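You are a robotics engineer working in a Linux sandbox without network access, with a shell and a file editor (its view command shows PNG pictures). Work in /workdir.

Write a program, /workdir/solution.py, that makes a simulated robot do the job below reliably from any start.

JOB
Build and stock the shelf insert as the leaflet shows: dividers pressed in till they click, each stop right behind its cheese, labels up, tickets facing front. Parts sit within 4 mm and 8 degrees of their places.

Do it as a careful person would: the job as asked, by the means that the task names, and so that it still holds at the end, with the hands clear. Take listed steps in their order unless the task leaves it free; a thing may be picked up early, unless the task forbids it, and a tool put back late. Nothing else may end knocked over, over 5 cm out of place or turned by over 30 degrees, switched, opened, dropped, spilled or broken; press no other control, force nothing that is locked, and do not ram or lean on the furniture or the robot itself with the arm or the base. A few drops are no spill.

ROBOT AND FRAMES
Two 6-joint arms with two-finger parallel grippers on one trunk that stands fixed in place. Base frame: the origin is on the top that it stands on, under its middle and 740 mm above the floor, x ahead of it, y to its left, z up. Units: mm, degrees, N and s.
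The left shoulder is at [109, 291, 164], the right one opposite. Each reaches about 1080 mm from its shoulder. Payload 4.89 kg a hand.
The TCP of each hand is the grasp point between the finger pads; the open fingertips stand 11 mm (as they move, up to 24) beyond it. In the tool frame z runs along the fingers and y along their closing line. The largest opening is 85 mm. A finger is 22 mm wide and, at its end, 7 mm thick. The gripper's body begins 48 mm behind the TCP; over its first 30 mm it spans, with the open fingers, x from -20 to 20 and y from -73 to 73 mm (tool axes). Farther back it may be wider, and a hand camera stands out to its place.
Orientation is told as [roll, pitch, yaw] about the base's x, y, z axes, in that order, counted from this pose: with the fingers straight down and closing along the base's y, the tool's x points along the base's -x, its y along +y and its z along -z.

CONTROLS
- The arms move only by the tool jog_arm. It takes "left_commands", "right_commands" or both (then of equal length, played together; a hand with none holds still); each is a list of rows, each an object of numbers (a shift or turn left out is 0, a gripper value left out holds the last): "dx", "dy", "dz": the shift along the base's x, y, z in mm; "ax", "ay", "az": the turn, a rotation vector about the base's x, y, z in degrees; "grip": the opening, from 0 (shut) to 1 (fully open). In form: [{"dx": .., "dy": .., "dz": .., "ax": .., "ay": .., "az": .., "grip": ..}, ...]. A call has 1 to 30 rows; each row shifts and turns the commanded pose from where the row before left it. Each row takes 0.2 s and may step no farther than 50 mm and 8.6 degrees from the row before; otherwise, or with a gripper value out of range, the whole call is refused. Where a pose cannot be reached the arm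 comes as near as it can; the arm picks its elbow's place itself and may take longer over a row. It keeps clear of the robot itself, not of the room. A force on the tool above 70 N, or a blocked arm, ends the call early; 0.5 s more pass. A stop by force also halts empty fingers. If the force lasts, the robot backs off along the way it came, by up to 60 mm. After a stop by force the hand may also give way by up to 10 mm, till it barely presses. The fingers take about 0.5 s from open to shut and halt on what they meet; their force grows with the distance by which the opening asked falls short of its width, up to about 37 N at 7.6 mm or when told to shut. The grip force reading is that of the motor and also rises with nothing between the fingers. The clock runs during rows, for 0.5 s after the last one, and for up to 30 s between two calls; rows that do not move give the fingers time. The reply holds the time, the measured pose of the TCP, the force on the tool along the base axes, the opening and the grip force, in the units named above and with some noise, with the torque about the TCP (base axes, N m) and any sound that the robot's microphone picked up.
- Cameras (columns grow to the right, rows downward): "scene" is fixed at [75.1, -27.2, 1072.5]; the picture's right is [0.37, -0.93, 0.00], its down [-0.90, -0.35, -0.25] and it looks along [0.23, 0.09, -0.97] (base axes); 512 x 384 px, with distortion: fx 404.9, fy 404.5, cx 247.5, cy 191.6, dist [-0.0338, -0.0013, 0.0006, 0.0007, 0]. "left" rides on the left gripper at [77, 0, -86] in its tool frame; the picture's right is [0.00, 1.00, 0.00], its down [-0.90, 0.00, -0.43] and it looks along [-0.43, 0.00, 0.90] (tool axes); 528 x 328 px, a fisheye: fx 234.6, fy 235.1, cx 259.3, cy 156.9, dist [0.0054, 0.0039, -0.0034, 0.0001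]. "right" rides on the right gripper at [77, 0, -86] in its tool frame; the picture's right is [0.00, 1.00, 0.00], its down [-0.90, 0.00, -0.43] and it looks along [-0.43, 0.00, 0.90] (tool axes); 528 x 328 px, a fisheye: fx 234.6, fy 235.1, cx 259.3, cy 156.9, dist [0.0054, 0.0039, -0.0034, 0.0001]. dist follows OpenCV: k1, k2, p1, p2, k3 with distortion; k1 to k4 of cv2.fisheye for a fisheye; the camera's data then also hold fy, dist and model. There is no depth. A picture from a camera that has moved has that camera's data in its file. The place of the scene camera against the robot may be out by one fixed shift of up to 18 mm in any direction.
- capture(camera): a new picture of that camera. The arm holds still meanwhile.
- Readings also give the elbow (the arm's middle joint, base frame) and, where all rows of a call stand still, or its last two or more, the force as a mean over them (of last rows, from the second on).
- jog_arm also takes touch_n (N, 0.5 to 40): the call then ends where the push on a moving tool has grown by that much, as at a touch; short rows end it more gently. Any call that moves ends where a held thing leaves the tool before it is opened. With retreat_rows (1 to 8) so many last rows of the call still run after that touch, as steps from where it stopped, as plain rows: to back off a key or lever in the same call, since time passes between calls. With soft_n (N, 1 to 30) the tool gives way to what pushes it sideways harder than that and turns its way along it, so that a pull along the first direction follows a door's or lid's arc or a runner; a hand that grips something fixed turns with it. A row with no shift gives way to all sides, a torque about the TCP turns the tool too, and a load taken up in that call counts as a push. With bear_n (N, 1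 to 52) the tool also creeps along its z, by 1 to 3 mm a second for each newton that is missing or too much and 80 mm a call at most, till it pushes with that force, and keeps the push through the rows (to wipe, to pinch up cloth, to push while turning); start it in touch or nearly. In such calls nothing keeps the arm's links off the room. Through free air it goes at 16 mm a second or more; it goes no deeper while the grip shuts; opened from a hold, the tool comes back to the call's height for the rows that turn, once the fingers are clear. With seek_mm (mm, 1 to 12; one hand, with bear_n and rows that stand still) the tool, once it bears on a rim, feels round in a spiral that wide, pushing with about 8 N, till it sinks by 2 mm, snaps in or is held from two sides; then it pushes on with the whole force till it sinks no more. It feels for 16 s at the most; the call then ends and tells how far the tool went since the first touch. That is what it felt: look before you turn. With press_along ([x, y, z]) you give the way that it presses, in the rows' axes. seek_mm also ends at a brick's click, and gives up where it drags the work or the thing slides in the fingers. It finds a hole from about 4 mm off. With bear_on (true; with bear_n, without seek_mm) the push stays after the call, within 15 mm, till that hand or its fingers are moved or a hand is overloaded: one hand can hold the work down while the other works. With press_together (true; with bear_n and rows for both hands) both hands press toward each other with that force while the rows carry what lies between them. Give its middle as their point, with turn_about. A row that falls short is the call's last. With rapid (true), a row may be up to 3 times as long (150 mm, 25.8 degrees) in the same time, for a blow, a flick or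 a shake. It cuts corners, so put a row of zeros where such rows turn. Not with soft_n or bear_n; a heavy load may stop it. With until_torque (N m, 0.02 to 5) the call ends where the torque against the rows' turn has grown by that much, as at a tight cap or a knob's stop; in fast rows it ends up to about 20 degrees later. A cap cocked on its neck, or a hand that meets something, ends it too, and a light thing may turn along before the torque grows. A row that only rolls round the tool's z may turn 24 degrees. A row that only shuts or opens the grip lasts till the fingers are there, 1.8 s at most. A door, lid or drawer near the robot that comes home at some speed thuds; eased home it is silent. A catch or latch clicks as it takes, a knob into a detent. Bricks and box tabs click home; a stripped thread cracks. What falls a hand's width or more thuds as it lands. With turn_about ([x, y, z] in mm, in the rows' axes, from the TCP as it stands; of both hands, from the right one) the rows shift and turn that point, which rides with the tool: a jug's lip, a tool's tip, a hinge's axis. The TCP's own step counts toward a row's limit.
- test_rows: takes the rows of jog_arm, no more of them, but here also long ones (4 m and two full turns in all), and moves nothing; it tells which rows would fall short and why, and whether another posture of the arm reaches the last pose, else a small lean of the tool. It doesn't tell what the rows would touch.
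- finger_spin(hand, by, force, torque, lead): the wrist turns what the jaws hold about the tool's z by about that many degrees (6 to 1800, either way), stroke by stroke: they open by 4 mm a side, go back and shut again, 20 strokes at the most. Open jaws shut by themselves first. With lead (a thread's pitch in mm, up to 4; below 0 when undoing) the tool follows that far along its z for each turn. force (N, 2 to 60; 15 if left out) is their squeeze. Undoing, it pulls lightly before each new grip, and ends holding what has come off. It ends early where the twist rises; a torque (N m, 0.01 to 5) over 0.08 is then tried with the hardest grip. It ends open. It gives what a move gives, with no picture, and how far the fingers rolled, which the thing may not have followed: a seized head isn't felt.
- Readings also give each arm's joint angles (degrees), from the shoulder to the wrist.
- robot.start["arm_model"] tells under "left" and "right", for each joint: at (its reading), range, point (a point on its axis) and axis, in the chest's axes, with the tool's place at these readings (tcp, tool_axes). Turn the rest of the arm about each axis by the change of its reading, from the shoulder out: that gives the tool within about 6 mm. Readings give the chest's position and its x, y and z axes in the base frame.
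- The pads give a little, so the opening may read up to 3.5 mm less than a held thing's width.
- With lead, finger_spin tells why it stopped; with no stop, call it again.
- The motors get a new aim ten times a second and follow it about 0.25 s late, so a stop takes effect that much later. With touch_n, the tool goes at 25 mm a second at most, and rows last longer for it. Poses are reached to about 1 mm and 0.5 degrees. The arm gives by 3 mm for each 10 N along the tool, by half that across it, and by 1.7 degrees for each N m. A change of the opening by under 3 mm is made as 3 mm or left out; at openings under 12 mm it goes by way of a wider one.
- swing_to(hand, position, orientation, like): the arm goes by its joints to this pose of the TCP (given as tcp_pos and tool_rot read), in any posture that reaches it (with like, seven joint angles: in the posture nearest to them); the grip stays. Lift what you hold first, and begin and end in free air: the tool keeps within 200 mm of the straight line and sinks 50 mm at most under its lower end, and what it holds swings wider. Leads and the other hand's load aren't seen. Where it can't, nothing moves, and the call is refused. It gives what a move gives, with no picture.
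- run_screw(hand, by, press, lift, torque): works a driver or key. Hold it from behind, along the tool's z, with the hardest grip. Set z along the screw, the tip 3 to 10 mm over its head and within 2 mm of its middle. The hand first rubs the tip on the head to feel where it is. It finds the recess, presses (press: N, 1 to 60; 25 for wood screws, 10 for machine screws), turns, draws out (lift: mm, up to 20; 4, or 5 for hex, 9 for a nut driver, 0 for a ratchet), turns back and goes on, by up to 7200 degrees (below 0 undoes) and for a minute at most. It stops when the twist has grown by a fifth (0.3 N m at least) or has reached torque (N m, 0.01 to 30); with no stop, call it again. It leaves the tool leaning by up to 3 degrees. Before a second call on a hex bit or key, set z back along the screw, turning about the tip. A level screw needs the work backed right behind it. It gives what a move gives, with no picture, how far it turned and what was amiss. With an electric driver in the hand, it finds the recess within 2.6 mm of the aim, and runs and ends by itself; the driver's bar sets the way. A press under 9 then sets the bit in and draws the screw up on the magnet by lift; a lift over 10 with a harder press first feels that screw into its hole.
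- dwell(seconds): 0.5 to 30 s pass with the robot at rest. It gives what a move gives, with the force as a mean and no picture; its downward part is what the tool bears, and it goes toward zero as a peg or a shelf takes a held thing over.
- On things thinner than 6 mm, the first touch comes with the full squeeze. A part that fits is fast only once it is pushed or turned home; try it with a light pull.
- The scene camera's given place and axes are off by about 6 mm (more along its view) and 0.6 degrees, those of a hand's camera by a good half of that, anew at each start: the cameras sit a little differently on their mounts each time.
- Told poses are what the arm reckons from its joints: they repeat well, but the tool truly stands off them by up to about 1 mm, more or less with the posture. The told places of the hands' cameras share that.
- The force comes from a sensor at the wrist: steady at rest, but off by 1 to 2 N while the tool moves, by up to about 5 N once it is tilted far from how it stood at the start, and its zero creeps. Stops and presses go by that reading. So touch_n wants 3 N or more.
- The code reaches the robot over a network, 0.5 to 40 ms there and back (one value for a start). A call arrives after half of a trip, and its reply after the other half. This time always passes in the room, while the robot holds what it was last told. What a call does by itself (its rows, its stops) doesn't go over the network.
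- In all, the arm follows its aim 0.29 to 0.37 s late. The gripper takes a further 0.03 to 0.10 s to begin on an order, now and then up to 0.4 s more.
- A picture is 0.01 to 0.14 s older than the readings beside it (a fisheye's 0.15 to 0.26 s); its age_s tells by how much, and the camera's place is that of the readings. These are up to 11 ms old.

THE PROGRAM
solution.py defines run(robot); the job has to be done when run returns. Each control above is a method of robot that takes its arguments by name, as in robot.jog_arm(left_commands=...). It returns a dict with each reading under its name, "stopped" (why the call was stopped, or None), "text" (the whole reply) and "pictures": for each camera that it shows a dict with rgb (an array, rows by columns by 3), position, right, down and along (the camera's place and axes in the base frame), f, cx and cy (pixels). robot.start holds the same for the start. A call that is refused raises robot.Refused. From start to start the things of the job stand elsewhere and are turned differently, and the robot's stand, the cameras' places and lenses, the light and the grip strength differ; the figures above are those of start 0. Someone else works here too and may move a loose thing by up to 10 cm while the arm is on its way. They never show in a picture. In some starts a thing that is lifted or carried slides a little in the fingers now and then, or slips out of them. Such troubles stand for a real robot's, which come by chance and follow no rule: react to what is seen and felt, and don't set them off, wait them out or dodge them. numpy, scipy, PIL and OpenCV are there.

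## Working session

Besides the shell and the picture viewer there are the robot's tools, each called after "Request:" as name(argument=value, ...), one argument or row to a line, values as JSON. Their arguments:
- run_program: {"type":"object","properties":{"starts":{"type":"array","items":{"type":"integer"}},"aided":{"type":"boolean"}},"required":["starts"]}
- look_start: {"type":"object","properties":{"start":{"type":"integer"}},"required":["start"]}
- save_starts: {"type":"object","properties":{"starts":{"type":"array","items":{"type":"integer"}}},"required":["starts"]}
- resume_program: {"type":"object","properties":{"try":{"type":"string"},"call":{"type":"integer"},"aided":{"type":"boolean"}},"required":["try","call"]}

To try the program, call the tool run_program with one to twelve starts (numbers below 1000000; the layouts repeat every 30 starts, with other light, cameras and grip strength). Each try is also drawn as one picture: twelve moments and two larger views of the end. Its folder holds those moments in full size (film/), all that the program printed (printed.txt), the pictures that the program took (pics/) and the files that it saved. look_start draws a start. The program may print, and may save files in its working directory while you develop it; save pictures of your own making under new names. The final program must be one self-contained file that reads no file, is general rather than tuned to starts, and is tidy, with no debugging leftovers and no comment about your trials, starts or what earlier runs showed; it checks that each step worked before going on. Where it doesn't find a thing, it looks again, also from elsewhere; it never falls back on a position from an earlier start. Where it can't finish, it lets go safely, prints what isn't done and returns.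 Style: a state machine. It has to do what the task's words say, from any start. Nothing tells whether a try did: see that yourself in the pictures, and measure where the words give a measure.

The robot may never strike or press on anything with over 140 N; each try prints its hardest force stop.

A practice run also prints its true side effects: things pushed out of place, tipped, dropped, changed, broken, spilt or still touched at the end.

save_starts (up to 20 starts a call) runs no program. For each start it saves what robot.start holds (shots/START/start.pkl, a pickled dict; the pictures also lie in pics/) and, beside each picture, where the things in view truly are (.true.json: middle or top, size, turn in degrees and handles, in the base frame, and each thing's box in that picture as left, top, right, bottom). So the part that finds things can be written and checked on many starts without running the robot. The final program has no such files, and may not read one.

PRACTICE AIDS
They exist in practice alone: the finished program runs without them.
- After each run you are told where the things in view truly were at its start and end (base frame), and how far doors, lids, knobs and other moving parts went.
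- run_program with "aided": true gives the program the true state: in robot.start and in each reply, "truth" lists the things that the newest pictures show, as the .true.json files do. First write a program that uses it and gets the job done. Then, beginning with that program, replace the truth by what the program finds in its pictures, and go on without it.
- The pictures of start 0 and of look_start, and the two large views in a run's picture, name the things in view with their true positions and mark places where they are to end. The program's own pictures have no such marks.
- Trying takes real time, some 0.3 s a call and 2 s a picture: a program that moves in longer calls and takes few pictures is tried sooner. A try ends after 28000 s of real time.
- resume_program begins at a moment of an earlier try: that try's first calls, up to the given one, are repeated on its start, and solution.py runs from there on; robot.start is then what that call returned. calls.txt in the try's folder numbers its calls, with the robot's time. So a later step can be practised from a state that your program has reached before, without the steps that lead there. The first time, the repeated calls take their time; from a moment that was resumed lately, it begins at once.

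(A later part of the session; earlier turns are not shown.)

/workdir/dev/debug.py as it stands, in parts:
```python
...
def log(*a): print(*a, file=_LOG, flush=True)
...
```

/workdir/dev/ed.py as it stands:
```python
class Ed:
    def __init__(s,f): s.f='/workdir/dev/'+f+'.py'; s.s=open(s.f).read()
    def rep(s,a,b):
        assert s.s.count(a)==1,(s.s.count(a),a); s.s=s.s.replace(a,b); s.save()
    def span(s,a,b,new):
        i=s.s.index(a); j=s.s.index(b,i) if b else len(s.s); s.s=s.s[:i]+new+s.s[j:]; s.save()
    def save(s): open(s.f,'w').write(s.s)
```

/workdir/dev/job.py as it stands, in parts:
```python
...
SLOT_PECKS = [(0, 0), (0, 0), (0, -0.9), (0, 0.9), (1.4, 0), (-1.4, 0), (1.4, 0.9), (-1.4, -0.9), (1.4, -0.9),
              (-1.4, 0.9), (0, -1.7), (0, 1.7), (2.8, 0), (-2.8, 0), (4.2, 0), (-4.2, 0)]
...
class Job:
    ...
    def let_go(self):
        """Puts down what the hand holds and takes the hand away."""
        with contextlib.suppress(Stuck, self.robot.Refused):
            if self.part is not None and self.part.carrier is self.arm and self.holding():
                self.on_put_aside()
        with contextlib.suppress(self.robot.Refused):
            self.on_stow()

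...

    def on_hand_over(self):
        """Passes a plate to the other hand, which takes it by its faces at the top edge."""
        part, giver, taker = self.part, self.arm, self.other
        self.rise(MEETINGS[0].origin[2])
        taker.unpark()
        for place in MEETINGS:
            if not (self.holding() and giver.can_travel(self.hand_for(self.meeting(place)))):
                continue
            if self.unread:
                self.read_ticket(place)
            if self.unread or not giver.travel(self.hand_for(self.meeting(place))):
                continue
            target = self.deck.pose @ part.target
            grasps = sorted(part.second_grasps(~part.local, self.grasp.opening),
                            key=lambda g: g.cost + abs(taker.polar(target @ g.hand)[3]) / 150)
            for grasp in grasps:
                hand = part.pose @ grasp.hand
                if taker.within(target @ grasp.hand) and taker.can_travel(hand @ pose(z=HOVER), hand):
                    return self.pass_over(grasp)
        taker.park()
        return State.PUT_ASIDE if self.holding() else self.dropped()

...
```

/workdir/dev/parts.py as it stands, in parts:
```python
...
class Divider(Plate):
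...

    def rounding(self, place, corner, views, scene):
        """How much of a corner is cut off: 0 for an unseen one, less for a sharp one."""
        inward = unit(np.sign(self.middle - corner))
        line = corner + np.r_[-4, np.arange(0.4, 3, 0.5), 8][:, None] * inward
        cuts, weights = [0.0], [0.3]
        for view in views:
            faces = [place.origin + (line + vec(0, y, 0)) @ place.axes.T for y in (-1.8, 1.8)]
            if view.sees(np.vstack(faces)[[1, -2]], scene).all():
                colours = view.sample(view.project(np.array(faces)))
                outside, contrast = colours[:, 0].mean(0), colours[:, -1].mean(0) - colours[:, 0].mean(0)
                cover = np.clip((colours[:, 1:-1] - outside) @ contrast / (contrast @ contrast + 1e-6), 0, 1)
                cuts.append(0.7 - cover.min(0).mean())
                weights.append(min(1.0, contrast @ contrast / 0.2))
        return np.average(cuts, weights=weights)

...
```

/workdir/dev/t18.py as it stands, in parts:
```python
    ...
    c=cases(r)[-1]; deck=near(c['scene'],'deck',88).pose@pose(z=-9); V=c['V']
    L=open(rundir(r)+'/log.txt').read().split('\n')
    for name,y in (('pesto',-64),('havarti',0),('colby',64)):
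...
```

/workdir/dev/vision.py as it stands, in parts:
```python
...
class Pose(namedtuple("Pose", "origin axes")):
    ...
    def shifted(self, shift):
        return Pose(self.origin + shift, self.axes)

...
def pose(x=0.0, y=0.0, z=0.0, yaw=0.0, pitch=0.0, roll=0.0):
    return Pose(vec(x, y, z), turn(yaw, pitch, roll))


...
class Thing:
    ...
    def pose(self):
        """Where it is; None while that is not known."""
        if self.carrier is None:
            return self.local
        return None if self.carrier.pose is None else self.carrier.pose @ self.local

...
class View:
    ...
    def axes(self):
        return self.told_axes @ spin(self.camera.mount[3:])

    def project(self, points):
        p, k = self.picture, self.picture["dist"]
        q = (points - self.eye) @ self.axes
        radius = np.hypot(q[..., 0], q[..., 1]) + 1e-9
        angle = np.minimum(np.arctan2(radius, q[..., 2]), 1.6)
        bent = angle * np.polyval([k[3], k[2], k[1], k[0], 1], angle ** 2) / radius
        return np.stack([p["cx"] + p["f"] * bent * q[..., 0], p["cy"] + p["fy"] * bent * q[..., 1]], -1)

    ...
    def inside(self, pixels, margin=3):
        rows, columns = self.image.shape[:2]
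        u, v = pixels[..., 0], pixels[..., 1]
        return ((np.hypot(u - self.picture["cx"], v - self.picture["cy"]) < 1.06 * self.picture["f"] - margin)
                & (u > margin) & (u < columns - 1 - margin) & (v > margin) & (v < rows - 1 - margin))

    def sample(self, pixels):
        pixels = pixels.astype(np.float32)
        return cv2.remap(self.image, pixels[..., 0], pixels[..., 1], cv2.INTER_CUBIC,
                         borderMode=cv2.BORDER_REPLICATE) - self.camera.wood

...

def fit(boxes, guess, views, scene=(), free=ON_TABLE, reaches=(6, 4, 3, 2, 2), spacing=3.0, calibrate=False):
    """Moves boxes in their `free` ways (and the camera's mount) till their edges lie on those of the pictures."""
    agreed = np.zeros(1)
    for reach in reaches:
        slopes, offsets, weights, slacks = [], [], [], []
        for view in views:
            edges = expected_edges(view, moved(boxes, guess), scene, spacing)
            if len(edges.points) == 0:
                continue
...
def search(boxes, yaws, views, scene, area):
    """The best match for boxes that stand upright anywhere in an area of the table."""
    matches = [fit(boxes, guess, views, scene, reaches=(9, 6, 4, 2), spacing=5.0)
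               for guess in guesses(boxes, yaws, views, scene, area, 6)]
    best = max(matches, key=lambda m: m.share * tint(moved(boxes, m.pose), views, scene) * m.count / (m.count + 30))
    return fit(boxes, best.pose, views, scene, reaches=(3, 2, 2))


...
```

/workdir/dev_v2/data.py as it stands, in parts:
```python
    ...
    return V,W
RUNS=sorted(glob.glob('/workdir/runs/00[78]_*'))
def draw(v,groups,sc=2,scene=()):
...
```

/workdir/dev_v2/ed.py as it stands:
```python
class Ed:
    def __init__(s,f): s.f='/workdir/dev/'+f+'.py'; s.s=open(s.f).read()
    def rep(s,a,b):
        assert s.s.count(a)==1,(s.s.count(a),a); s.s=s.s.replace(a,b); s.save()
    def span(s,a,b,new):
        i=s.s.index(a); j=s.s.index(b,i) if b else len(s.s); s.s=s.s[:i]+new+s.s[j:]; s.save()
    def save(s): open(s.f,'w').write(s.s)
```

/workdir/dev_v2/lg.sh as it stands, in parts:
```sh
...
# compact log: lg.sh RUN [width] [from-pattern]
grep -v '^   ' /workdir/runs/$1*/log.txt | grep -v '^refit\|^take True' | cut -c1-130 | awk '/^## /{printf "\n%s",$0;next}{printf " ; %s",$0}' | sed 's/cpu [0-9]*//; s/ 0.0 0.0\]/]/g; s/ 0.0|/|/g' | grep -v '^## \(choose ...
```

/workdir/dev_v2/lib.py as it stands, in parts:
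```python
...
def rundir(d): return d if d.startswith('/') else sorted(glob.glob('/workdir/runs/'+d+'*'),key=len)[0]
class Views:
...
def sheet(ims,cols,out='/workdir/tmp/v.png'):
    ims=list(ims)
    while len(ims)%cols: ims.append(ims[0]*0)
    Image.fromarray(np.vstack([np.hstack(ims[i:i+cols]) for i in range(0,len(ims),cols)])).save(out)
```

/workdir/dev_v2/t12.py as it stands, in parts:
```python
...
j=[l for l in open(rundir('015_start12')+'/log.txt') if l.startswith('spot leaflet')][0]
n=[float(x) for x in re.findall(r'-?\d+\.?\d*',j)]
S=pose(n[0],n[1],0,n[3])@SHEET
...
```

```bash
cd /workdir; cat > dev/lg.py <<'E'
import sys,glob,re
# lg.py RUN [part-filter] [max lines] : very compact log
d=sorted(glob.glob('/workdir/runs/'+sys.argv[1]+'*'),key=len)[0]; flt=sys.argv[2] if len(sys.argv)>2 else ''; mx=int(sys.argv[3]) if len(sys.argv)>3 else 900
def pz(s):
    def f(m):
        n=[float(x) for x in re.findall(r'-?\d+\.?\d*',m.group(0))]; o=['%d'%round(x) for x in n]
        if len(o)==6:
            a=o[3:]
            while a and a[-1]=='0': a.pop()
            return '['+' '.join(o[:3])+('|'+' '.join(a) if a else '')+']'
        return '['+' '.join(o)+']'
    return re.sub(r'\[[-\d .|]*\]',f,s)
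groups=[]; cur=None; ats=[]; k=0
for l in open(d+'/log.txt'):
    l=l.rstrip()
    if l.startswith('   '):
        if 'force on the tool' in l and 'as much as' not in l or 'blocked' in l: cur.append('FORCE')
        continue
    if ats and not l.startswith('at '): cur.append('at '+','.join(ats)); ats=[]
    if l.startswith('## '):
        w=re.sub(r' cpu.*','',l[3:]).split(' ',1); st=w[0]; name=w[1].strip() if len(w)>1 else ''
        if st in('choose','clear','survey','read'): cur=[]; groups.append(cur); continue
        if not cur: cur.append('%d %s:'%(k,name)); k+=1
        if st in ('locate','put_aside','hand_over','inspect','nudge'): cur.append('\n   '+st.upper())
        continue
    if l.startswith('at '): ats.append('%.0f'%float(re.findall(r'-?\d+\.?\d*',l)[2])); continue
    if l.startswith('refit'):
        if float(l.split()[-2])<=0.42: cur.append('nofit '+l[6:l.index('[')].strip())
        continue
    if l.startswith(('take True','spot','calibrate','lanes')): continue
    if l.startswith('case'): cur.append('#'+l.split()[1]); continue
    l=re.sub(r'^(plan|verify|located|guess|FORCED DROP|REAL SLIP) (divider|stop|\w+ ticket|pesto|havarti|colby)',r'\1',l)
    l=re.sub(r'cost .*? width (\S+).*',r'w\1',l).replace('steps ','s').replace('colour ','c').replace('marks ','m').replace('right','R').replace('left','L').replace('located','loc').replace('verify','ver')
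    if l.startswith('hold') and float(l.split()[-2])>0.42: l='hold'+l[4:l.index('|')].rsplit(' ',1)[0]+']'
    if l.startswith('pressed'): l=l[:9]+('' if l[8]!='0' else l[9:])
    if l.startswith('pass '): l='pass'
    cur.append(pz(l))
for g in groups:
    s=' '.join(g)
    if g and re.search(flt,s): print(s if len(s)<mx else s[:mx*2//3]+' ..... '+s[-mx//3:])
E
python3 dev/lg.py 016_start2 'LOCATE|ASIDE' 1500
```

```text
0 divider: plan L [218 41 52|20] s0 w4.7 FORCED DROP 
   LOCATE guess [197 -173 11] #1 loc [200 -194 13|6 -9 -91] 0.83 1028 c0.96 m0.943 plan L [226 -168 29|6 -9 -1] s1 w46.0 
   HAND_OVER pass passed [0 0 0|0 -1] 0.95 382 hold [-1 -1] at 10,1,-0 pressed 1 ver [0 -2 2|0 0 -4] 0.71 233
3 divider: plan R [180 148 52|19] s0 w4.7 FORCED DROP 
   LOCATE guess [311 -2 3] #3 loc [309 21 2|6 0 90] 0.91 927 c0.96 m0.522 
   NUDGE drag [312 -2 29|120] [33 19 0] 
   LOCATE guess [345 17 2] #4 loc [341 39 2|6 0 90] 0.93 962 c0.96 m0.533 plan R [373 19 20|6] s1 w46.0 
   HAND_OVER pass passed [0 0 0] 0.91 294 hold [1 0] at 11,0,1 pressed 1 ver [0 -1 2|0 0 -1] 0.9 217
4 stop: plan L [486 94 73|-86] s0 w6.4 FORCED DROP 
   LOCATE guess [389 -211 25] ver [-5 -6 3|-1 6 -5] 0.22 601 #6 loc [389 -234 21|0 0 -58] 0.81 499 c0.95 m0.37 plan R [389 -211 48|90 -32] s1 w50.0 
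   HAND_OVER pass passed [0 1 2] 0.74 227 hold [0 0] at 1 ver [2 0 2|1 1] 0.86 93
5 stop: plan L [480 162 73|-86] s0 w6.4 FORCED DROP 
   LOCATE guess [458 -2 43] #8 loc [458 -4 0|92] 0.64 575 c0.89 m0.322 plan L [458 -4 67|92] s0 w6.4 hold [0 0] at 11,-0,-0 ver [3 -1 0|1 -1] 0.88 164
7 pesto ticket: plan L [422 225 52|-86] s0 w3.3 FORCED DROP 
   LOCATE guess [457 195 17] ver [-1 0 -8|0 1] 0.19 333 #10 loc [440 181 19|-49 0 -90] 0.95 501 c0.96 m0.097 plan L [456 194 36|41] s1 w50.0 
   HAND_OVER pass passed [0 0 2|0 -1] 0.87 177 hold [0 0] at 2 ver [1 -2 1|0 1 -6] 0.83 94
8 havarti ticket: plan R [431 89 52|95] s0 w3.3 FORCED DROP 
   LOCATE guess [301 -80 29] #12 loc [281 -80 32|-90 0 -107] 0.78 438 c0.95 m0.047 
   NUDGE push [264 -80 55|90] [47 0 0] 
   LOCATE guess [339 -80 26] #13 loc [285 -80 30|-90 -1 -105] 0.83 412 c0.95 m0.038 
   NUDGE drag [305 -80 54] [38 0 0] 
   LOCATE guess [343 -80 25] #14 loc [307 -79 20|-90 0 -90] 0.84 297 c0.95 m0.011 
   NUDGE GIVEN UP the havarti ticket cannot be taken as it lies
10 pesto: plan R [256 -553 61|71] s0 w53.0 FORCED DROP 
   LOCATE nofit colby guess [373 -387 33] #16 loc [371 -386 0|19] 0.72 1001 c0.94 m0.464 plan R [371 -386 51|-71] s1 w46.0 
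   PUT_ASIDE aside [500 -540 0|18] [500 -540 50|-72] at 0 
   LOCATE guess [499 -539 30] #17 loc [500 -539 0|18] 0.8 998 c0.95 m0.506 plan R [500 -539 61|18] s0 w53.0 at -0 ver [0 2 1|1 -3 2] 0.77 420 
   LOCATE guess [320 -205 18] ver [0 2 1|1 -2 1] 0.74 907
11 colby: plan L [154 -266 61|-106] s0 w53.0 nofit colby 
   LOCATE guess [143 -191 31] #19 loc [142 -190 0|75] 0.74 1205 c0.95 m0.407 plan L [142 -190 61|-105] s0 w53.0 at 8,3 ver [0 -1 4|1 1 1] 0.72 465 
   LOCATE guess [332 -77 18] ver [1 1 4|-1 0 1] 0.68 1051 #20 loc [333 -78 18|-1] 0.68 1051 c0.93 m0.316 plan L [333 -78 79|-1] s0 w53.0 at 5 ver [0 1 4|2 2 1] 0.69 456 
   LOCATE guess [332 -77 18] ver [1 -1 4|1 1 -2] 0.71 1036 #21 loc [334 -78 18|1] 0.71 1036 c0.93 m0.349 plan L [334 -78 79|1] s0 w53.0 at 5 ver [0 1 5|-1 3 -1] 0.66 463 
   LOCATE guess [333 -78 18] ver [3 0 4|-1 0 -2] 0.72 998 #22 loc [335 -76 18|-1] 0.73 998 c0.92 m0.365 plan L [335 -76 79|-1] s0 w53.0 at 5 ver [-3 -2 6|2 6 -1] 0.66 472 
   LOCATE guess [332 -78 18] ver [-4 2 6|2 6 2] 0.69 1095 #23 loc [329 -76 22|2 6 2] 0.68 1095 c0.93 m0.394 plan L [335 -78 83|2 6 2] s0 w53.0 at 3 ver [-1 0 4|1] 0.68 470 
   LOCATE guess [332 -78 18] ver [-2 -2 4|1 0 -2] 0.72 992 #24 loc [331 -78 18|1] 0.72 991 c0.93 m0.362 plan ..... 18] ver [0 0 4|-1] 0.62 1039 #28 loc [333 -76 18] 0.69 1059 c0.92 m0.338 plan L [333 -76 79] s0 w53.0 at 5 ver [-3 0 6|1 4] 0.73 473 
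   LOCATE guess [332 -78 18] ver [-4 -1 6|0 5 -1] 0.72 1022 #29 loc [328 -79 21|0 5 -1] 0.72 1022 c0.94 m0.412 plan L [334 -78 82|0 5 -1] s0 w53.0 at 7,2 ver [0 -2 4|1] 0.72 493 
   LOCATE guess [333 -78 18] ver [-1 0 4|0 1 2] 0.62 1101 #30 loc [332 -80 18|1] 0.68 1037 c0.92 m0.335 plan L [332 -80 79|1] s0 w53.0 
   PUT_ASIDE aside [140 -120 0] [139 -120 61] at -3
```

```bash
cd /workdir; python3 dev/lg.py 016_start26 'LOCATE|ASIDE' 1700
```

```text
2 divider: plan L [237 105 52|15] s0 w4.7 FORCED DROP 
   LOCATE guess [327 -62 24] ver [-1 1 0|2 2] 0.14 655 #1 loc [330 -37 25|-4 4 89] 0.74 961 c0.96 m0.568 plan L [359 -62 41|-4 4 -1] s1 w46.0 
   HAND_OVER pass passed [-1 0 0] 0.89 278 hold [1 0] at 1 pressed 1 ver [0 -1 2|0 0 -1] 0.89 222
3 divider: plan R [227 143 52|15] s0 w4.7 hold [-4 0] at 10,1,11,7 pressed 0 [2 1 -10] ver [7 0 8|0 -5 1] 0.89 241 
   LOCATE guess [355 -45 7] ver [7 0 7|0 -5] 0.86 748 #2 loc [360 -45 15] 0.86 748 c0.65 m0.669 plan R [360 -45 61] s0 w4.7 hold [-3 0] at 8 pressed 0 [3 1 -5] ver [6 0 8|0 -5] 0.9 240 
   LOCATE guess [355 -45 7] ver [5 0 8|0 -5] 0.91 757 #3 loc [358 -45 15] 0.9 757 c0.66 m0.68 plan R [358 -45 61] s0 w4.7 hold [-3 0] at 19,7,1 pressed 0 [2 1 -12] ver [5 1 7|0 -5] 0.87 244 
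   LOCATE guess [355 -45 7] ver [6 1 8|0 -5] 0.91 760 #4 loc [358 -45 15] 0.91 760 c0.72 m0.646 plan R [358 -45 61] s0 w4.7 hold [-4 0] at 8,8,1 pressed 0 [2 1 -13] ver [6 1 8|0 -5] 0.84 240 
   LOCATE guess [355 -46 7] ver [6 1 7|0 -5] 0.93 754 #5 loc [359 -45 15] 0.93 754 c0.73 m0.638 plan R [359 -45 61] s0 w4.7 hold [-4 0] at 8,7,1 pressed 0 [2 1 -13] ver [6 1 8|0 -5 1] 0.82 239 
   LOCATE guess [355 -46 7] ver [6 1 7|0 -5] 0.9 753 #6 loc [358 -45 15] 0.9 752 c0.71 m0.683 plan R [358 -45 61] s0 w4.7 hold [-4 0] at 8,7,2 pressed 0 [2 1 -12] ver [6 1 7|0 -5] 0.83 242 
   LOCATE guess [355 -46 7] ver [6 1 7|0 -5] 0.89 757 #7 loc [35 ..... ressed 0 [2 1 -6] ver [5 0 8|0 -5] 0.9 243 
   LOCATE guess [355 -46 7] ver [5 1 8|0 -5] 0.89 763 #11 loc [358 -46 15] 0.89 762 c0.69 m0.674 plan R [358 -46 61] s0 w4.7 hold [-3 0] at 8,8,1 pressed 0 [3 1 -13] ver [6 1 8|0 -5] 0.87 240 
   LOCATE guess [355 -46 7] ver [6 1 8|0 -5] 0.88 762 #12 loc [359 -46 15] 0.88 762 c0.66 m0.679 plan R [359 -46 61] s0 w4.7 hold [-4 0] at 8,8,1 pressed 0 [2 1 -14] ver [6 1 8|0 -5] 0.87 243 
   LOCATE guess [355 -46 7] ver [6 1 8|0 -5] 0.88 754 #13 loc [359 -46 15] 0.88 754 c0.72 m0.671 GIVEN UP the divider could not be put in
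4 stop: plan R [521 2 73|85] s0 w6.4 FORCED DROP 
   LOCATE guess [484 -54 9] #15 loc [517 -59 13|-96 25 89] 0.85 608 c0.96 m0.593 plan R [484 -49 30|-96 25 -1] s2 w68.0 
   PUT_ASIDE aside [474 -483 3|-95 0 90] [441 -466 15|-95] at 1 
   LOCATE guess [439 -478 8] #16 loc [473 -482 3|86 0 -90] 0.71 689 c0.85 m0.316 plan R [439 -480 19|-4] s1 w50.0 
   HAND_OVER pass passed [0 1 1] 0.77 201 hold [0 0] at -0 ver [1 -1 0|-1 2 -1] 0.88 162
5 stop: plan L [526 70 73|-95] s0 w6.4 FORCED DROP 
   LOCATE guess [381 -141 20] ver [-2 3 2|4 3 5] 0.27 554 #18 loc [415 -140 21|94 0 -90] 0.93 495 c0.95 m0.546 plan R [381 -142 33|94] s2 w68.0 
   PUT_ASIDE aside [474 -477 3|95 0 -90] [440 -480 17|95] at 0 
   LOCATE guess [440 -480 4] #19 loc [474 -478 3|-86 0 90] 0.73 689 c0.94 m0.322 plan R [440 -480 19|4] s1 w50.0 
   HAND_OVER pass passed [0 -2 0] 0.77 223 hold [0 -1] at 10,-1,-0 ver [1 1 0|1 1] 0.87 165
6 stop: plan L [532 138 73|-96] s0 w6.4 FORCED DROP 
   LOCATE guess [471 35 59] #21 loc [472 34 16|-92 0 2] 0.53 589 c0.81 m0.336 guess [680 -11 43] guess [712 -62 6] guess [530 138 40] ver [-1 1 1|1 1 3] 0.23 632 #22 loc [472 35 18|-91 1 3] 0.62 316 c0.82 m0.388 plan L [469 33 84|-91 1 3] s0 w6.4 hold [0 -1] at 12,0,9,8,10,10,-0 ver [0 0 0|-1 -1] 0.84 181
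7 pesto ticket: plan L [477 142 52|-94] s0 w3.3 FORCED DROP 
   LOCATE guess [384 -84 33] #24 loc [384 -60 42|-1 67 88] 0.71 273 c0.9 m0.0 
   NUDGE GIVEN UP the pesto ticket cannot be taken as it lies
8 havarti ticket: plan L [464 7 52|-96] s0 w3.3 FORCED DROP 
   LOCATE guess [380 -86 15] #26 loc [398 -74 19|-87 18 32] 0.46 185 c0.74 m0.0 guess [200 120 3] #27 loc [206 129 2|0 0 90] 0.0 0 c0.0 m0.0 guess [463 6 27] ver [2 2 -8|1 -3 5] 0.3 346 #28 loc [380 -59 40|-126 -61 -128] 0.63 169 c0.81 m0.048 
   NUDGE GIVEN UP the havarti ticket cannot be taken as it lies
9 colby ticket: plan L [470 75 52|-95] s0 w3.3 FORCED DROP 
   LOCATE guess [349 9 3] #30 loc [330 19 2|60 0 90] 0.81 573 c0.96 m0.0 plan L [337 15 19|-30] s1 w50.0 
   HAND_OVER read [-0.03702630665311483, 0.13258279041894158] pass passed [0 -1 0] 0.89 151 hold [0 0] at -1 ver [-2 -2 2|-1 1 -4] 0.81 84
10 pesto: plan R [191 -480 45|-35 45] s1 w46.0 
   PUT_ASIDE aside [440 -480 0|54] [452 -488 45|-36 45] at -0 
   LOCATE guess [439 -480 30] #31 loc [438 -479 0|54] 0.64 1069 c0.94 m0.387 plan R [438 -479 61|54] s0 w53.0 at 0 ver [0 2 1|0 0 1] 0.83 420
11 colby: plan R [492 -164 61|-30] s0 w53.0 at 56,56,0 ver [-4 -3 2|-1 1 -2] 0.61 531 
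   LOCATE guess [331 -78 18] ver [-2 0 1|-1 -1] 0.61 1082
13 : 
   INSPECT ver [0 -1 1|0 -1] 0.92 374 ver [1 2 0|0 -1 2] 0.93 314 ver [-1 1 2|0 1 1] 0.66 314 ver [-1 1 2|0 0 1] 0.64 406 ver [-2 -4 2|1 2 -4] 0.82 286 ver [-3 -3 3|0 3 1] 0.7 234 
   LOCATE guess [373 -78 7] ver [1 -3 2|1 0 1] 0.62 415
14 : 
   INSPECT ver [0 -1 1|0 0 -1] 0.93 406 ver [1 2 0|0 -1 2] 0.91 341 ver [-1 1 2|0 0 1] 0.69 312 ver [1 1 1|0 0 1] 0.69 381 ver [-1 -3 1|1 1 -3] 0.82 297 ver [0 -4 1|0 0 1] 0.62 213 
   LOCATE guess [373 -78 7] ver [1 -3 2] 0.7 386 #32 loc [370 -79 9|-89 -1 1] 0.69 449 c0.77 m0.349 
   NUDGE GIVEN UP the stop cannot be taken as it lies
15 : 
   INSPECT ver [-1 0 1] 0.89 253 ver [0 0 2|0 1] 0.93 171 ver [-1 0 3|0 0 1] 0.66 271 ver [-3 1 0|1 2] 0.64 229 ver [-3 -5 -3|2 4 -6] 0.78 162 ver [-1 0 2|-2 3] 0.76 209 ver [1 2 2|1] 0.78 446 ver [-4 -2 2|0 2 -1] 0.65 450 
   LOCATE guess [331 -78 18] ver [-2 0 1] 0.65 1115
```

```bash
cd /workdir; python3 dev/lg.py 016_start14 'LOCATE|ASIDE' 1300;  python3 dev/lg.py 016_start3 'LOCATE|ASIDE' 700
```

```text
0 divider: plan L [314 81 52|5] s0 w4.7 FORCED DROP 
   LOCATE guess [320 -230 27] ver [-4 -3 -4|-3 7 -4] 0.09 603 #1 loc [310 -251 27|-22 5 -92] 0.82 961 c0.96 m1.022 plan L [348 -241 41|-22 5 -2] s1 w46.0 
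   HAND_OVER pass passed [0 0 0] 0.89 311 hold [-1 0] at 1 pressed 1 ver [0 -1 1|0 0 -1] 0.81 204
1 divider: plan R [308 118 52|5] s0 w4.7 FORCED DROP 
   LOCATE guess [306 169 50] ver [-2 0 6|0 0 -4] 0.28 579 #3 loc [312 107 4|5 -1 17] 0.29 523 c0.14 m0.374 guess [309 117 29] ver [-1 1 -8|-1] 0.19 563 #4 loc [308 154 8|5 0 -2] 0.86 516 c0.02 m0.724 guess [357 -173 107] ver [0 0 3|0 0 -1] 0.93 714
4 stop: plan R [561 99 73|110] s0 w6.4 FORCED DROP 
   LOCATE guess [515 -65 2] #6 loc [502 -33 3|21 0 90] 0.82 756 c0.95 m0.401 plan R [515 -65 19|111] s1 w50.0 
   HAND_OVER pass passed [0 -1 0] 0.78 209 hold [0 0] at -0 ver [2 0 1|0 1] 0.95 157
5 stop: plan L [535 162 73|-69] s0 w6.4 FORCED DROP 
   LOCATE guess [500 -43 6] #8 loc [470 -59 3|-63 0 -90] 0.75 694 c0.93 m0.459 plan L [501 -44 19|27] s1 w50.0 
   HAND_OVER pass passed [0 0 1] 0.68 220 hold [0 -1] at 2 ver [-2 1 -1|-2 1 1] 0.84 163
6 stop: plan L [508 225 73|-69] s0 w6.4 FORCED DROP 
   LOCATE guess [393 228 16] #10 loc [373 256 11|-143 -20 -91] 0.72 708 c0.93 m0.268 plan L [395 230 17|37 20 1] s2 w68.0 
   PUT_ASIDE aside [120 -93 3|-143 0 -90] [140 -120 13|37] at -1 
   LOCATE guess [139 -119 7] #11 loc [118 -92 6|37 -6 89] 0.76 566 c0.95 m0.493 plan L [137 -120 22|127 1 -6] s1 w50.0 take False 62.4 
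   LOCATE guess [138 -120 6] #12 loc [122 -90 6|36 -7 89] 0.75 566 c0.96 m0.503 plan L [148 -129 22|-54 -1 7] s1 w50.0 take False 62.9 
   LOCATE guess [142 -118 6] #13 loc [125 -88 6|38 -7 89] 0.75 536 c0.95 m0.478 plan L [144 -116 22|128 1 -7] s1 w50.0 take False 62.4 
   LOCATE guess [144 -116 6] #14 loc [129 -86 6|36 -7 89] 0.77 565 c0.95 m0.521 plan L [155 -124 23|-54 -1 7] s1 w50.0 take False 62.4 
   LOCATE guess [149 -114 7] #15 loc [131 -84 6|37 -7 89] 0.77 564 c0.95 m0.501  ..... 9] 0.73 536 c0.95 m0.445 plan L [162 -104 22|-50 -1 7] s1 w50.0 REAL SLIP take False 62.0 
   LOCATE guess [163 -103 6] #19 loc [152 -68 3|41 -6 87] 0.75 565 c0.96 m0.491 plan L [181 -104 22|-49 -3 6] s1 w50.0 FORCE take False 62.0 
   LOCATE guess [175 -95 5] #20 loc [159 -63 3|43 -6 86] 0.79 565 c0.96 m0.527 plan L [180 -88 21|-48 -4 6] s1 w50.0 
   HAND_OVER pass passed [0 1 2] 0.65 235 hold [0 0] at 1 ver [-2 1 0|0 1] 0.89 163
8 havarti ticket: plan L [509 79 52|-69] s0 w3.3 FORCED DROP 
   LOCATE guess [455 37 3] #22 loc [475 34 2|-99 0 90] 0.99 547 c0.96 m0.0 plan L [454 37 19|-9] s1 w50.0 
   HAND_OVER read [0.1401988648079537, -0.0842750256586259] pass passed [0 0 1] 0.99 172 hold [0 0] at 0 ver [1 -3 2|-1 2 -4] 0.73 79
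9 colby ticket: plan L [484 142 52|-69] s0 w3.3 FORCED DROP 
   LOCATE guess [344 12 4] #24 loc [361 24 2|-51 0 90] 0.88 572 c0.96 m0.0 plan L [355 19 19|39] s1 w50.0 
   HAND_OVER read [0.1330166568166961, -0.046452628507577316] pass passed [-1 -1 -1|0 2] 0.89 174 hold [0 0] at -0 ver [0 -5 2|0 -2 -4] 0.87 82
10 pesto: plan R [271 -426 61|42] s0 w53.0 FORCED DROP 
   LOCATE guess [310 -298 29] #26 loc [308 -301 54|-6 -2 -180] 0.43 809 c0.45 m0.193 guess [273 -424 30] #27 loc [136 -339 140|-10 20 -168] 0.24 47 c0.39 m0.001 guess [320 -204 164] ver [3 -2 -6|0 -2 -4] 0.24 831 #28 loc [312 -268 25|-6 0 90] 0.77 784 c0.94 m0.336 plan R [309 -298 44|-6] s2 w60.0 
   PUT_ASIDE aside [173 30 25|-7 0 90] [171 0 44|-7] at 0 
   LOCATE guess [171 -1 26] #29 loc [167 -30 25|173 0 90] 0.62 687 c0.95 m0.237 plan R [172 15 40|83 45] s1 w46.0 nofit pesto 
   LOCATE guess [171 2 30] #31 loc [170 -5 54|-8 1 -175] 0.5 655 c0.43 m0.242 guess [137 -61 -5] #32 loc [171 4 55|173 0 -178] 0.67 365 c0.52 m0.286 plan R [173 18 40|83 47] s2 w46.0 
   PUT_ASIDE aside [194 18 25|-52 0 90] [181 8 41|-142 -45] at -2 
   LOCATE guess [171 2 35] #33 loc [172 2 60|127 0 180] 0.71 584 c0.95 m0.408 plan R [184 11 45|37 45] s2 w46.0 
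   PUT_ASIDE aside [174 30 25|-8 0 90] [172 15 40|-98 -45] at 1 
   LOCATE guess [170 -1 26] #34 loc [170 -6 57|-9 2 -169] 0.53 640 c0.51 m0.243 GIVEN UP the pesto was not found
11 colby: plan R [390 -465 61|79] s0 w53.0 FORCED DROP 
   LOCATE guess [345 -139 60] #39 loc [373 -138 67|-90 34 92] 0.68 932 c0.96 m0.362 plan R [343 -139 85|89 -4 -2] s2 w60.0 
   PUT_ASIDE aside [200 0 25|-91 0 90] [170 9 42|89 30] FORCE at -1 
   LOCATE guess [171 7 68] #40 loc [201 2 81|-90 1 89] 0.68 721 c0.96 m0.32 plan R [171 2 100|90 -1 1] s2 w60.0 
   PUT_ASIDE aside [200 0 25|-90 0 90] [170 0 45|90] at -2 
   LOCATE guess [172 2 56] #41 loc [201 1 81|-90 1 89] 0.66 721 c0.96 m0.338 plan R [171 1 100|90 -1 1] s2 w60.0 
   PUT_ASIDE aside [200 0 25|-90 0 90] [170 -2 43|90] at -1 
   LOCATE guess [171 2 57] #42 loc [142 1 82|90 -1 90] 0.61 749 c0.96 m0.311 plan R [183 0 93|1 45 1] s1 w71.0 
   PUT_ASIDE aside [170 0 0|1] [170 11 41|-89 -45] at 22 
   LOCATE guess [170 0 54] #43 loc [170 -3 114|2 -1 -178] 0.67 659 c0.95 m0.28 plan R [170 9 95|91  ..... 6|94 43 -2] s2 w71.0 
   PUT_ASIDE aside [200 2 25|93 0 -90] [184 1 37|-177 -45] at -1 
   LOCATE guess [172 1 47] #54 loc [197 2 81|-89 1 90] 0.65 709 c0.96 m0.314 plan R [167 2 100|91 -1] s2 w60.0 
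   PUT_ASIDE aside [200 0 25|-90 0 90] [170 0 44|90] at -2 
   LOCATE guess [172 2 56] #55 loc [201 1 81|-90 1 89] 0.64 721 c0.96 m0.325 plan R [171 0 100|90 -1 1] s2 w60.0 nofit colby 
   LOCATE GIVEN UP the colby could not be put in
0 divider: plan L [254 65 52|-6] s0 w4.7 FORCED DROP 
   LOCATE guess [357 -159 23] #1 loc [357 -134 24|2 4 89] 0.84 896 c0.96 m0.744 plan L [328 -158 38|2 4 -1] s1 w46.0 
   HAND_OVER pass passed [2 1 2|0 -2] 0.88 230 nofit deck hold [-1 0] at 3 pressed 1 ver [0 -1 2|0 0 -2] 0.83 226
2 divider: plan R [262 142 52|-6] s0 w4.7 FORCED DROP 
   LOCATE guess [262 140 35] ver [1 -4 1|0 0 -2] 0.91 594 plan R [262 140 52|-6] s0 w4.7 hold [0 0] at 9,0,-0 pressed 1 ver [0 -1 2|0 0 -1] 0.88 228
3 divider: plan R [265 179 52|-6] s0 w4.7 FORCED DROP 
   LOCATE guess [203 121 12] #4 loc [204 116 6|-96 -8 -90] 0.78 187 c-0.82 m0.054 guess [265 179 29] ver [4 3 -7|0 0 5] 0.3 575 #5 loc [184 120 16|84 1 90] 0.64 635 c-0.25 m0.0 guess [356 -54 115] ver [1 1 4] 0.88 718
7 pesto ticket: plan L [399 166 52|-89] s0 w3.3 FORCED DROP 
   LOCATE guess [359 76 8] #7 loc [340 86 5|-117 6 -76] 0.87 540 c0.96 m0.091 
   NUDGE push [369 118 33|-15] [-12 -45 0] 
   LOCATE guess [348 40 10] #8 loc [336 78 2|-108 0 -90] 0.98 495 c0.96 m0.096 plan L [356 72 19|-18] s1 w50.0 
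   HAND_OVER pass passed [0 0 1] 0.91 180 hold [0 0] at 2 ver [0 -3 1|0 0 -5] 0.94 88
8 havarti ticket: plan R [402 32 52|91] s0 w3.3 FORCED DROP 
   LOCATE guess [270 -150 38] ver [0 -1 2|0 0 -1] 0.84 376
9 colby ticket: plan R [400 98 52|90] s0 w3.3 FORCED DROP 
   LOCATE guess [284 9 3] #11 loc [303 16 2|-70 0 90] 0.84 525 c0.96 m0.0 plan R [284 8 20|110] s2 w42.0 
   PUT_ASIDE aside [490 -503 2|-70 0 90] [470 -510 22|110] at -1 
   LOCATE guess [471 -510 2] #12 loc [451 -518 2|110 0 90] 0.96 503 c0.96 m0.0 plan R [470 -510 19|20] s1 w50.0 take False 62.4 
   LOCATE guess [471 -510 2] #13 loc [451 -518 2|110 0 90] 0.98 503 c0.96 m0.0 plan R [471 -510 19|20] s1 w50.0 
   HAND_OVER read [-0.0419942872404592, 0.13271911521675966] pass passed [0 -1 -1|0 1] 0.91 190 hold [0 0] at 9,-2,-0 ver [0 -3 1|1 -1 -4] 0.94 83
10 pesto: plan R [496 -325 61|-48] s0 w53.0 FORCED DROP 
   LOCATE guess [499 -326 30] #15 loc [495 -327 0|132] 0.82 1073 c0.96 m0.537 plan R [495 -327 61|132] s0 w53.0 at -0 ver [-1 2 1|1 0 1] 0.74 421
11 colby: plan R [306 -496 61|31] s0 w53.0 FORCED DROP 
   LOCATE guess [408 -213 54] #17 loc [402 -215 18] 0.68 1213 c0.88 m0.364 plan R [402 -215 88] s0 w53.0 at 0 ver [-1 -4 2|0 0 -3] 0.71 494
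```

```bash
cd /workdir/dev; L=../runs/016_start26/log.txt; n=$(grep -n '^pressed 0' $L | head -1 | cut -d: -f1); sed -n "$((n-22)),$((n))p" $L | cut -c1-150; grep -h '^pressed 1' ../runs/016*/log.txt | head -12 | cut -c1-50 | paste - - -; grep -h -A3 'FORCED DROP divider' ../runs/016_start14/log.txt ../runs/016_start3/log.txt | grep -c snap; grep -h "bear_n': 15" ../runs/016_start[23]/log.txt | cut -c1-220 | head -4
```

```text
   jog r 9  [354.4 -43.3 142.5|0.1 0.0 -0.1] w 4.1 22.4 F [-0.4, 0.4, 0.4] t 350.9 
   jog r 3  [354.2 -43.6 113.6|0.1 0.0 0.0] w 4.1 22.4 F [-0.4, 0.1, 0.6] t 352.2 
   look 41 r
refit deck [0.2 -0.9 0.0|-0.0 0.0 0.0] 0.76 1099
hold [-3.6 0.5 0.0|0.0 0.0 0.0] 0.93 136
## insert divider cpu 33
   jog r 4  [357.7 -44.9 86.2|0.1 0.0 0.0] w 4.1 22.4 F [-0.2, 0.2, 0.6] t 353.9 
   jog r 15 {'touch_n': 5} [357.7 -44.6 63.2|0.1 0.0 0.0] w 4.1 23.2 F [0.0, 0.7, 0.3] t 356.5 stopped in row 11 (right hand): the force on the tool c
at [-0.6 0.8 9.8|0.1 0.0 0.0]
   jog r 4  [365.5 -41.5 91.6|0.1 0.0 0.0] w 4.1 22.3 F [-0.5, -0.3, -0.3] t 358.0 
   jog r 15 {'touch_n': 5} [366.0 -40.5 65.8|0.1 0.0 0.0] w 4.1 22.7 F [-0.1, 0.3, 0.2] t 360.8 stopped in row 11 (right hand): the force on the tool 
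at [0.7 -0.1 1.4|0.1 0.0 0.0]
   jog r 4  [358.1 -46.1 69.3|0.1 0.0 0.0] w 4.1 22.2 F [-0.1, 0.4, -0.1] t 362.2 
   jog r 8 {'touch_n': 5} [358.1 -45.8 65.4|0.1 0.0 0.0] w 4.1 22.2 F [0.0, 0.4, 1.0] t 363.5 stopped in row 4 (right hand): the force on the tool cha
at [-0.2 -0.4 10.6|0.1 0.0 0.0]
   jog r 4  [358.1 -45.8 70.2|-0.4 0.0 0.0] w 4.1 22.2 F [0.1, 0.2, -0.3] t 365.0 
   jog r 8 {'touch_n': 5} [357.7 -45.3 62.1|-0.4 0.1 0.2] w 4.1 21.9 F [0.3, 1.1, -0.1] t 366.5 stopped in row 5 (right hand): the force on the tool c
at [-0.7 1.2 7.3|-0.4 0.1 0.2]
## press divider cpu 33
   jog r 4 {'bear_n': 15} [358.4 -45.5 58.3|-0.3 -0.3 0.3] w 4.1 22.5 F [-4.0, 0.8, 11.5] t 367.9 
   jog r 4 {'bear_n': 30} [358.7 -45.2 57.6|-0.3 -0.1 0.3] w 4.1 22.7 F [-5.8, -0.6, 27.2] t 369.4 
   jog r 4 {'bear_n': 48} [360.0 -44.9 44.8|-0.3 -0.4 0.2] w 4.1 22.5 F [-1.4, -2.2, 29.4] t 370.9 
pressed 0 [2.0 0.7 -10.0|-0.3 -0.4 0.2]
pressed 1 [0.5 -1.1 -0.0|0.3 -0.1 -0.2]	pressed 1 [-2.3 0.1 0.1|0.2 0.3 0.0]	pressed 1 [-3.8 0.2 -0.4|0.0 0.6 0.0]
pressed 1 [-0.8 -0.5 -0.1|-0.1 0.0 -0.3]	pressed 1 [-0.0 -0.1 -0.1|0.2 0.0 -0.0]	pressed 1 [0.2 0.4 -0.1|0.2 0.2 -0.0]
pressed 1 [-0.4 0.8 -0.5|0.2 0.1 -0.0]	pressed 1 [0.0 -1.1 0.1|0.1 0.1 0.0]	pressed 1 [0.4 -0.3 0.0|0.2 0.0 0.0]
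pressed 1 [0.7 0.6 -1.4|-0.0 -0.1 -0.0]	pressed 1 [-0.1 -0.0 1.3|0.1 -0.1 -0.2]	pressed 1 [-4.9 -0.3 0.1|-0.0 0.6 -0.2]
0
   jog r 4 {'bear_n': 15} [355.5 -108.2 54.2|0.3 0.5 -0.0] w 4.0 25.3 F [-4.1, -2.4, 13.5] t 318.8 heard: snap
   jog l 4 {'bear_n': 15} [341.1 -44.4 64.4|0.4 0.3 0.0] w 4.0 25.1 F [-1.5, 2.0, 12.5] t 521.7 heard: snap
   jog r 4 {'bear_n': 15} [367.5 -243.8 64.1|0.0 1.3 -0.2] w 4.1 37.4 F [-1.5, -1.0, 13.1] t 253.2 heard: snap
```

```bash
cd /workdir/dev; cat > t19.py <<'E'
from lib import *
ims=[]
for r in ('016_start26','016_start2','016_start3','016_start14'):
    V=Views(r); L=open(rundir(r)+'/log.txt').read().split('\n'); n=0
    for i,l in enumerate(L):
        if l.startswith('## carry divider'):
            j=i+1
            while not L[j].startswith('## '):
                if 'look' in L[j]: idx=int(L[j].split()[1])
                if L[j].startswith('hold'): h=L[j]
                j+=1
            if not L[j].startswith('## insert'): continue
            while not L[j].startswith('pressed'): j+=1
            n+=1
            if n>5: break
            v=V[idx]; im=cv2.resize(np.ascontiguousarray(v.picture['rgb'][20:180,220:300]),None,fx=2,fy=2,interpolation=cv2.INTER_CUBIC)
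            cv2.putText(im,'%s %d'%(r[9:],idx),(2,12),0,0.4,(255,255,0),1); cv2.putText(im,h[5:15]+L[j][7:16],(2,26),0,0.4,(255,255,0),1); ims.append(im)
sheet(ims,9)
E
python3 t19.py
```

```text
(no output)
```

View /workdir/tmp/v.png

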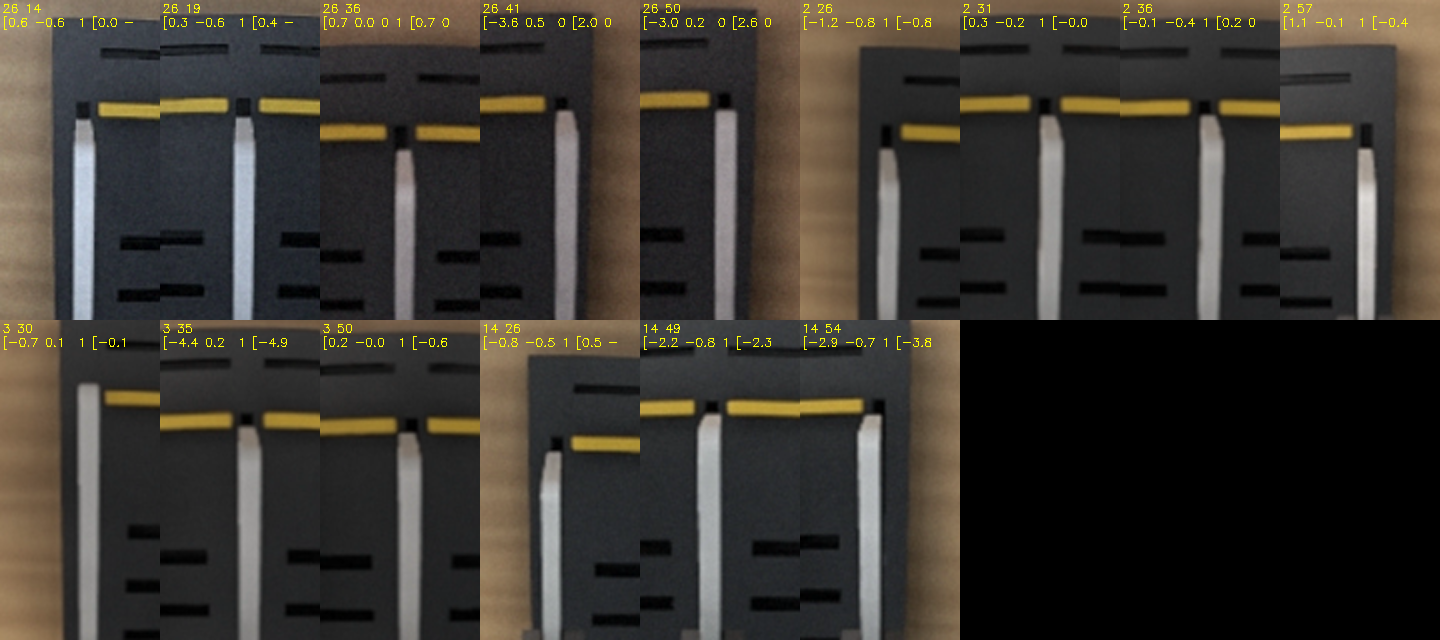

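```bash
cd /workdir/dev; cat > e5.py <<'E'
from ed import Ed
p=Ed('parts')
p.rep('''    def rounding(self, place, corner, views, scene):''','''    def sighted(self, place, view):
        """The pose moved lengthwise, so that the foot's near end lies where the picture turns dark."""
        way = place.axes[:, 0] * np.sign((view.eye - place.origin) @ place.axes[:, 0])
        shifts = np.arange(-12, 12, 0.2)
        line = view.project(place.origin + (self.size[0] / 2 + shifts[:, None]) * way)
        brightness = np.exp(view.sample(line[None])[0, :, 0]) / view.inside(line)
        steps = np.nan_to_num(brightness[:-6] - brightness[6:], posinf=0, neginf=0)
        return place.shifted(way * shifts[3 + steps.argmax()]) if steps.max() > 0.2 else place

    def rounding(self, place, corner, views, scene):''')
E
python3 e5.py; cat > t20.py <<'E'
from lib import *
num=lambda s:[float(x) for x in re.findall(r'-?\d+\.?\d*',s)]
for r in ('016_start26','016_start2','016_start3','016_start14','015_start0','015_start12','015_start14','015_start26'):
    V=Views(r); L=open(rundir(r)+'/log.txt').read().split('\n'); n=0; o=[]
    for i,l in enumerate(L):
        if l.startswith('## carry divider') and not any('hand_over' in x for x in L[i-40:i]):
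            j=i+1; h=None
            while not L[j].startswith('## '):
                if 'look' in L[j]: idx=int(L[j].split()[1])
                if L[j].startswith('hold'): h=num(L[j])
                j+=1
            if not L[j].startswith('## insert'): continue
            k=j+1; ats=[]
            while not L[k].startswith(('## check','## locate','## carry')):
                if L[k].startswith('at '): ats.append(num(L[k]))
                k+=1
            pk=np.array(SLOT_PECKS[len(ats)-2]) if len(ats)>1 else np.zeros(2)
            pr=[num(x) for x in L[j:k] if x.startswith('pressed')]
            seat=pr[0][1] if pr else pk[0]+ats[-1][0]
            n+=1
            if n>4: break
            v=V[idx]; d=Divider(); p=v.hand@pose(0,h[1],-45.9)
            o.append('%s %.1f/%.1f%s'%(v.side[0],(~p@d.sighted(p,v)).origin[0],h[0]-seat,'' if not pr or pr[0][0] else '!'))
    print(r,o)
E
python3 t20.py
```

```text
016_start26 ['l 1.0/0.6', 'l 0.4/-0.1', 'r 0.6/-5.6!', 'r 0.4/-5.6!']
016_start2 ['r 0.2/0.3', 'r 0.2/-0.3']
016_start3 ['r -0.4/0.5', 'r 1.6/0.8']
016_start14 ['r -0.2/0.1', 'r 0.0/0.9']
015_start0 ['r -0.2/0.5', 'r 0.4/0.1', 'r -0.2/1.0', 'r -0.4/-0.4']
015_start12 ['r 0.4/0.1', 'r 4.4/3.6', 'r 0.4/0.1', 'r 0.4/-0.6']
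015_start14 ['r 0.0/0.4']
015_start26 ['r 1.4/1.0']
```

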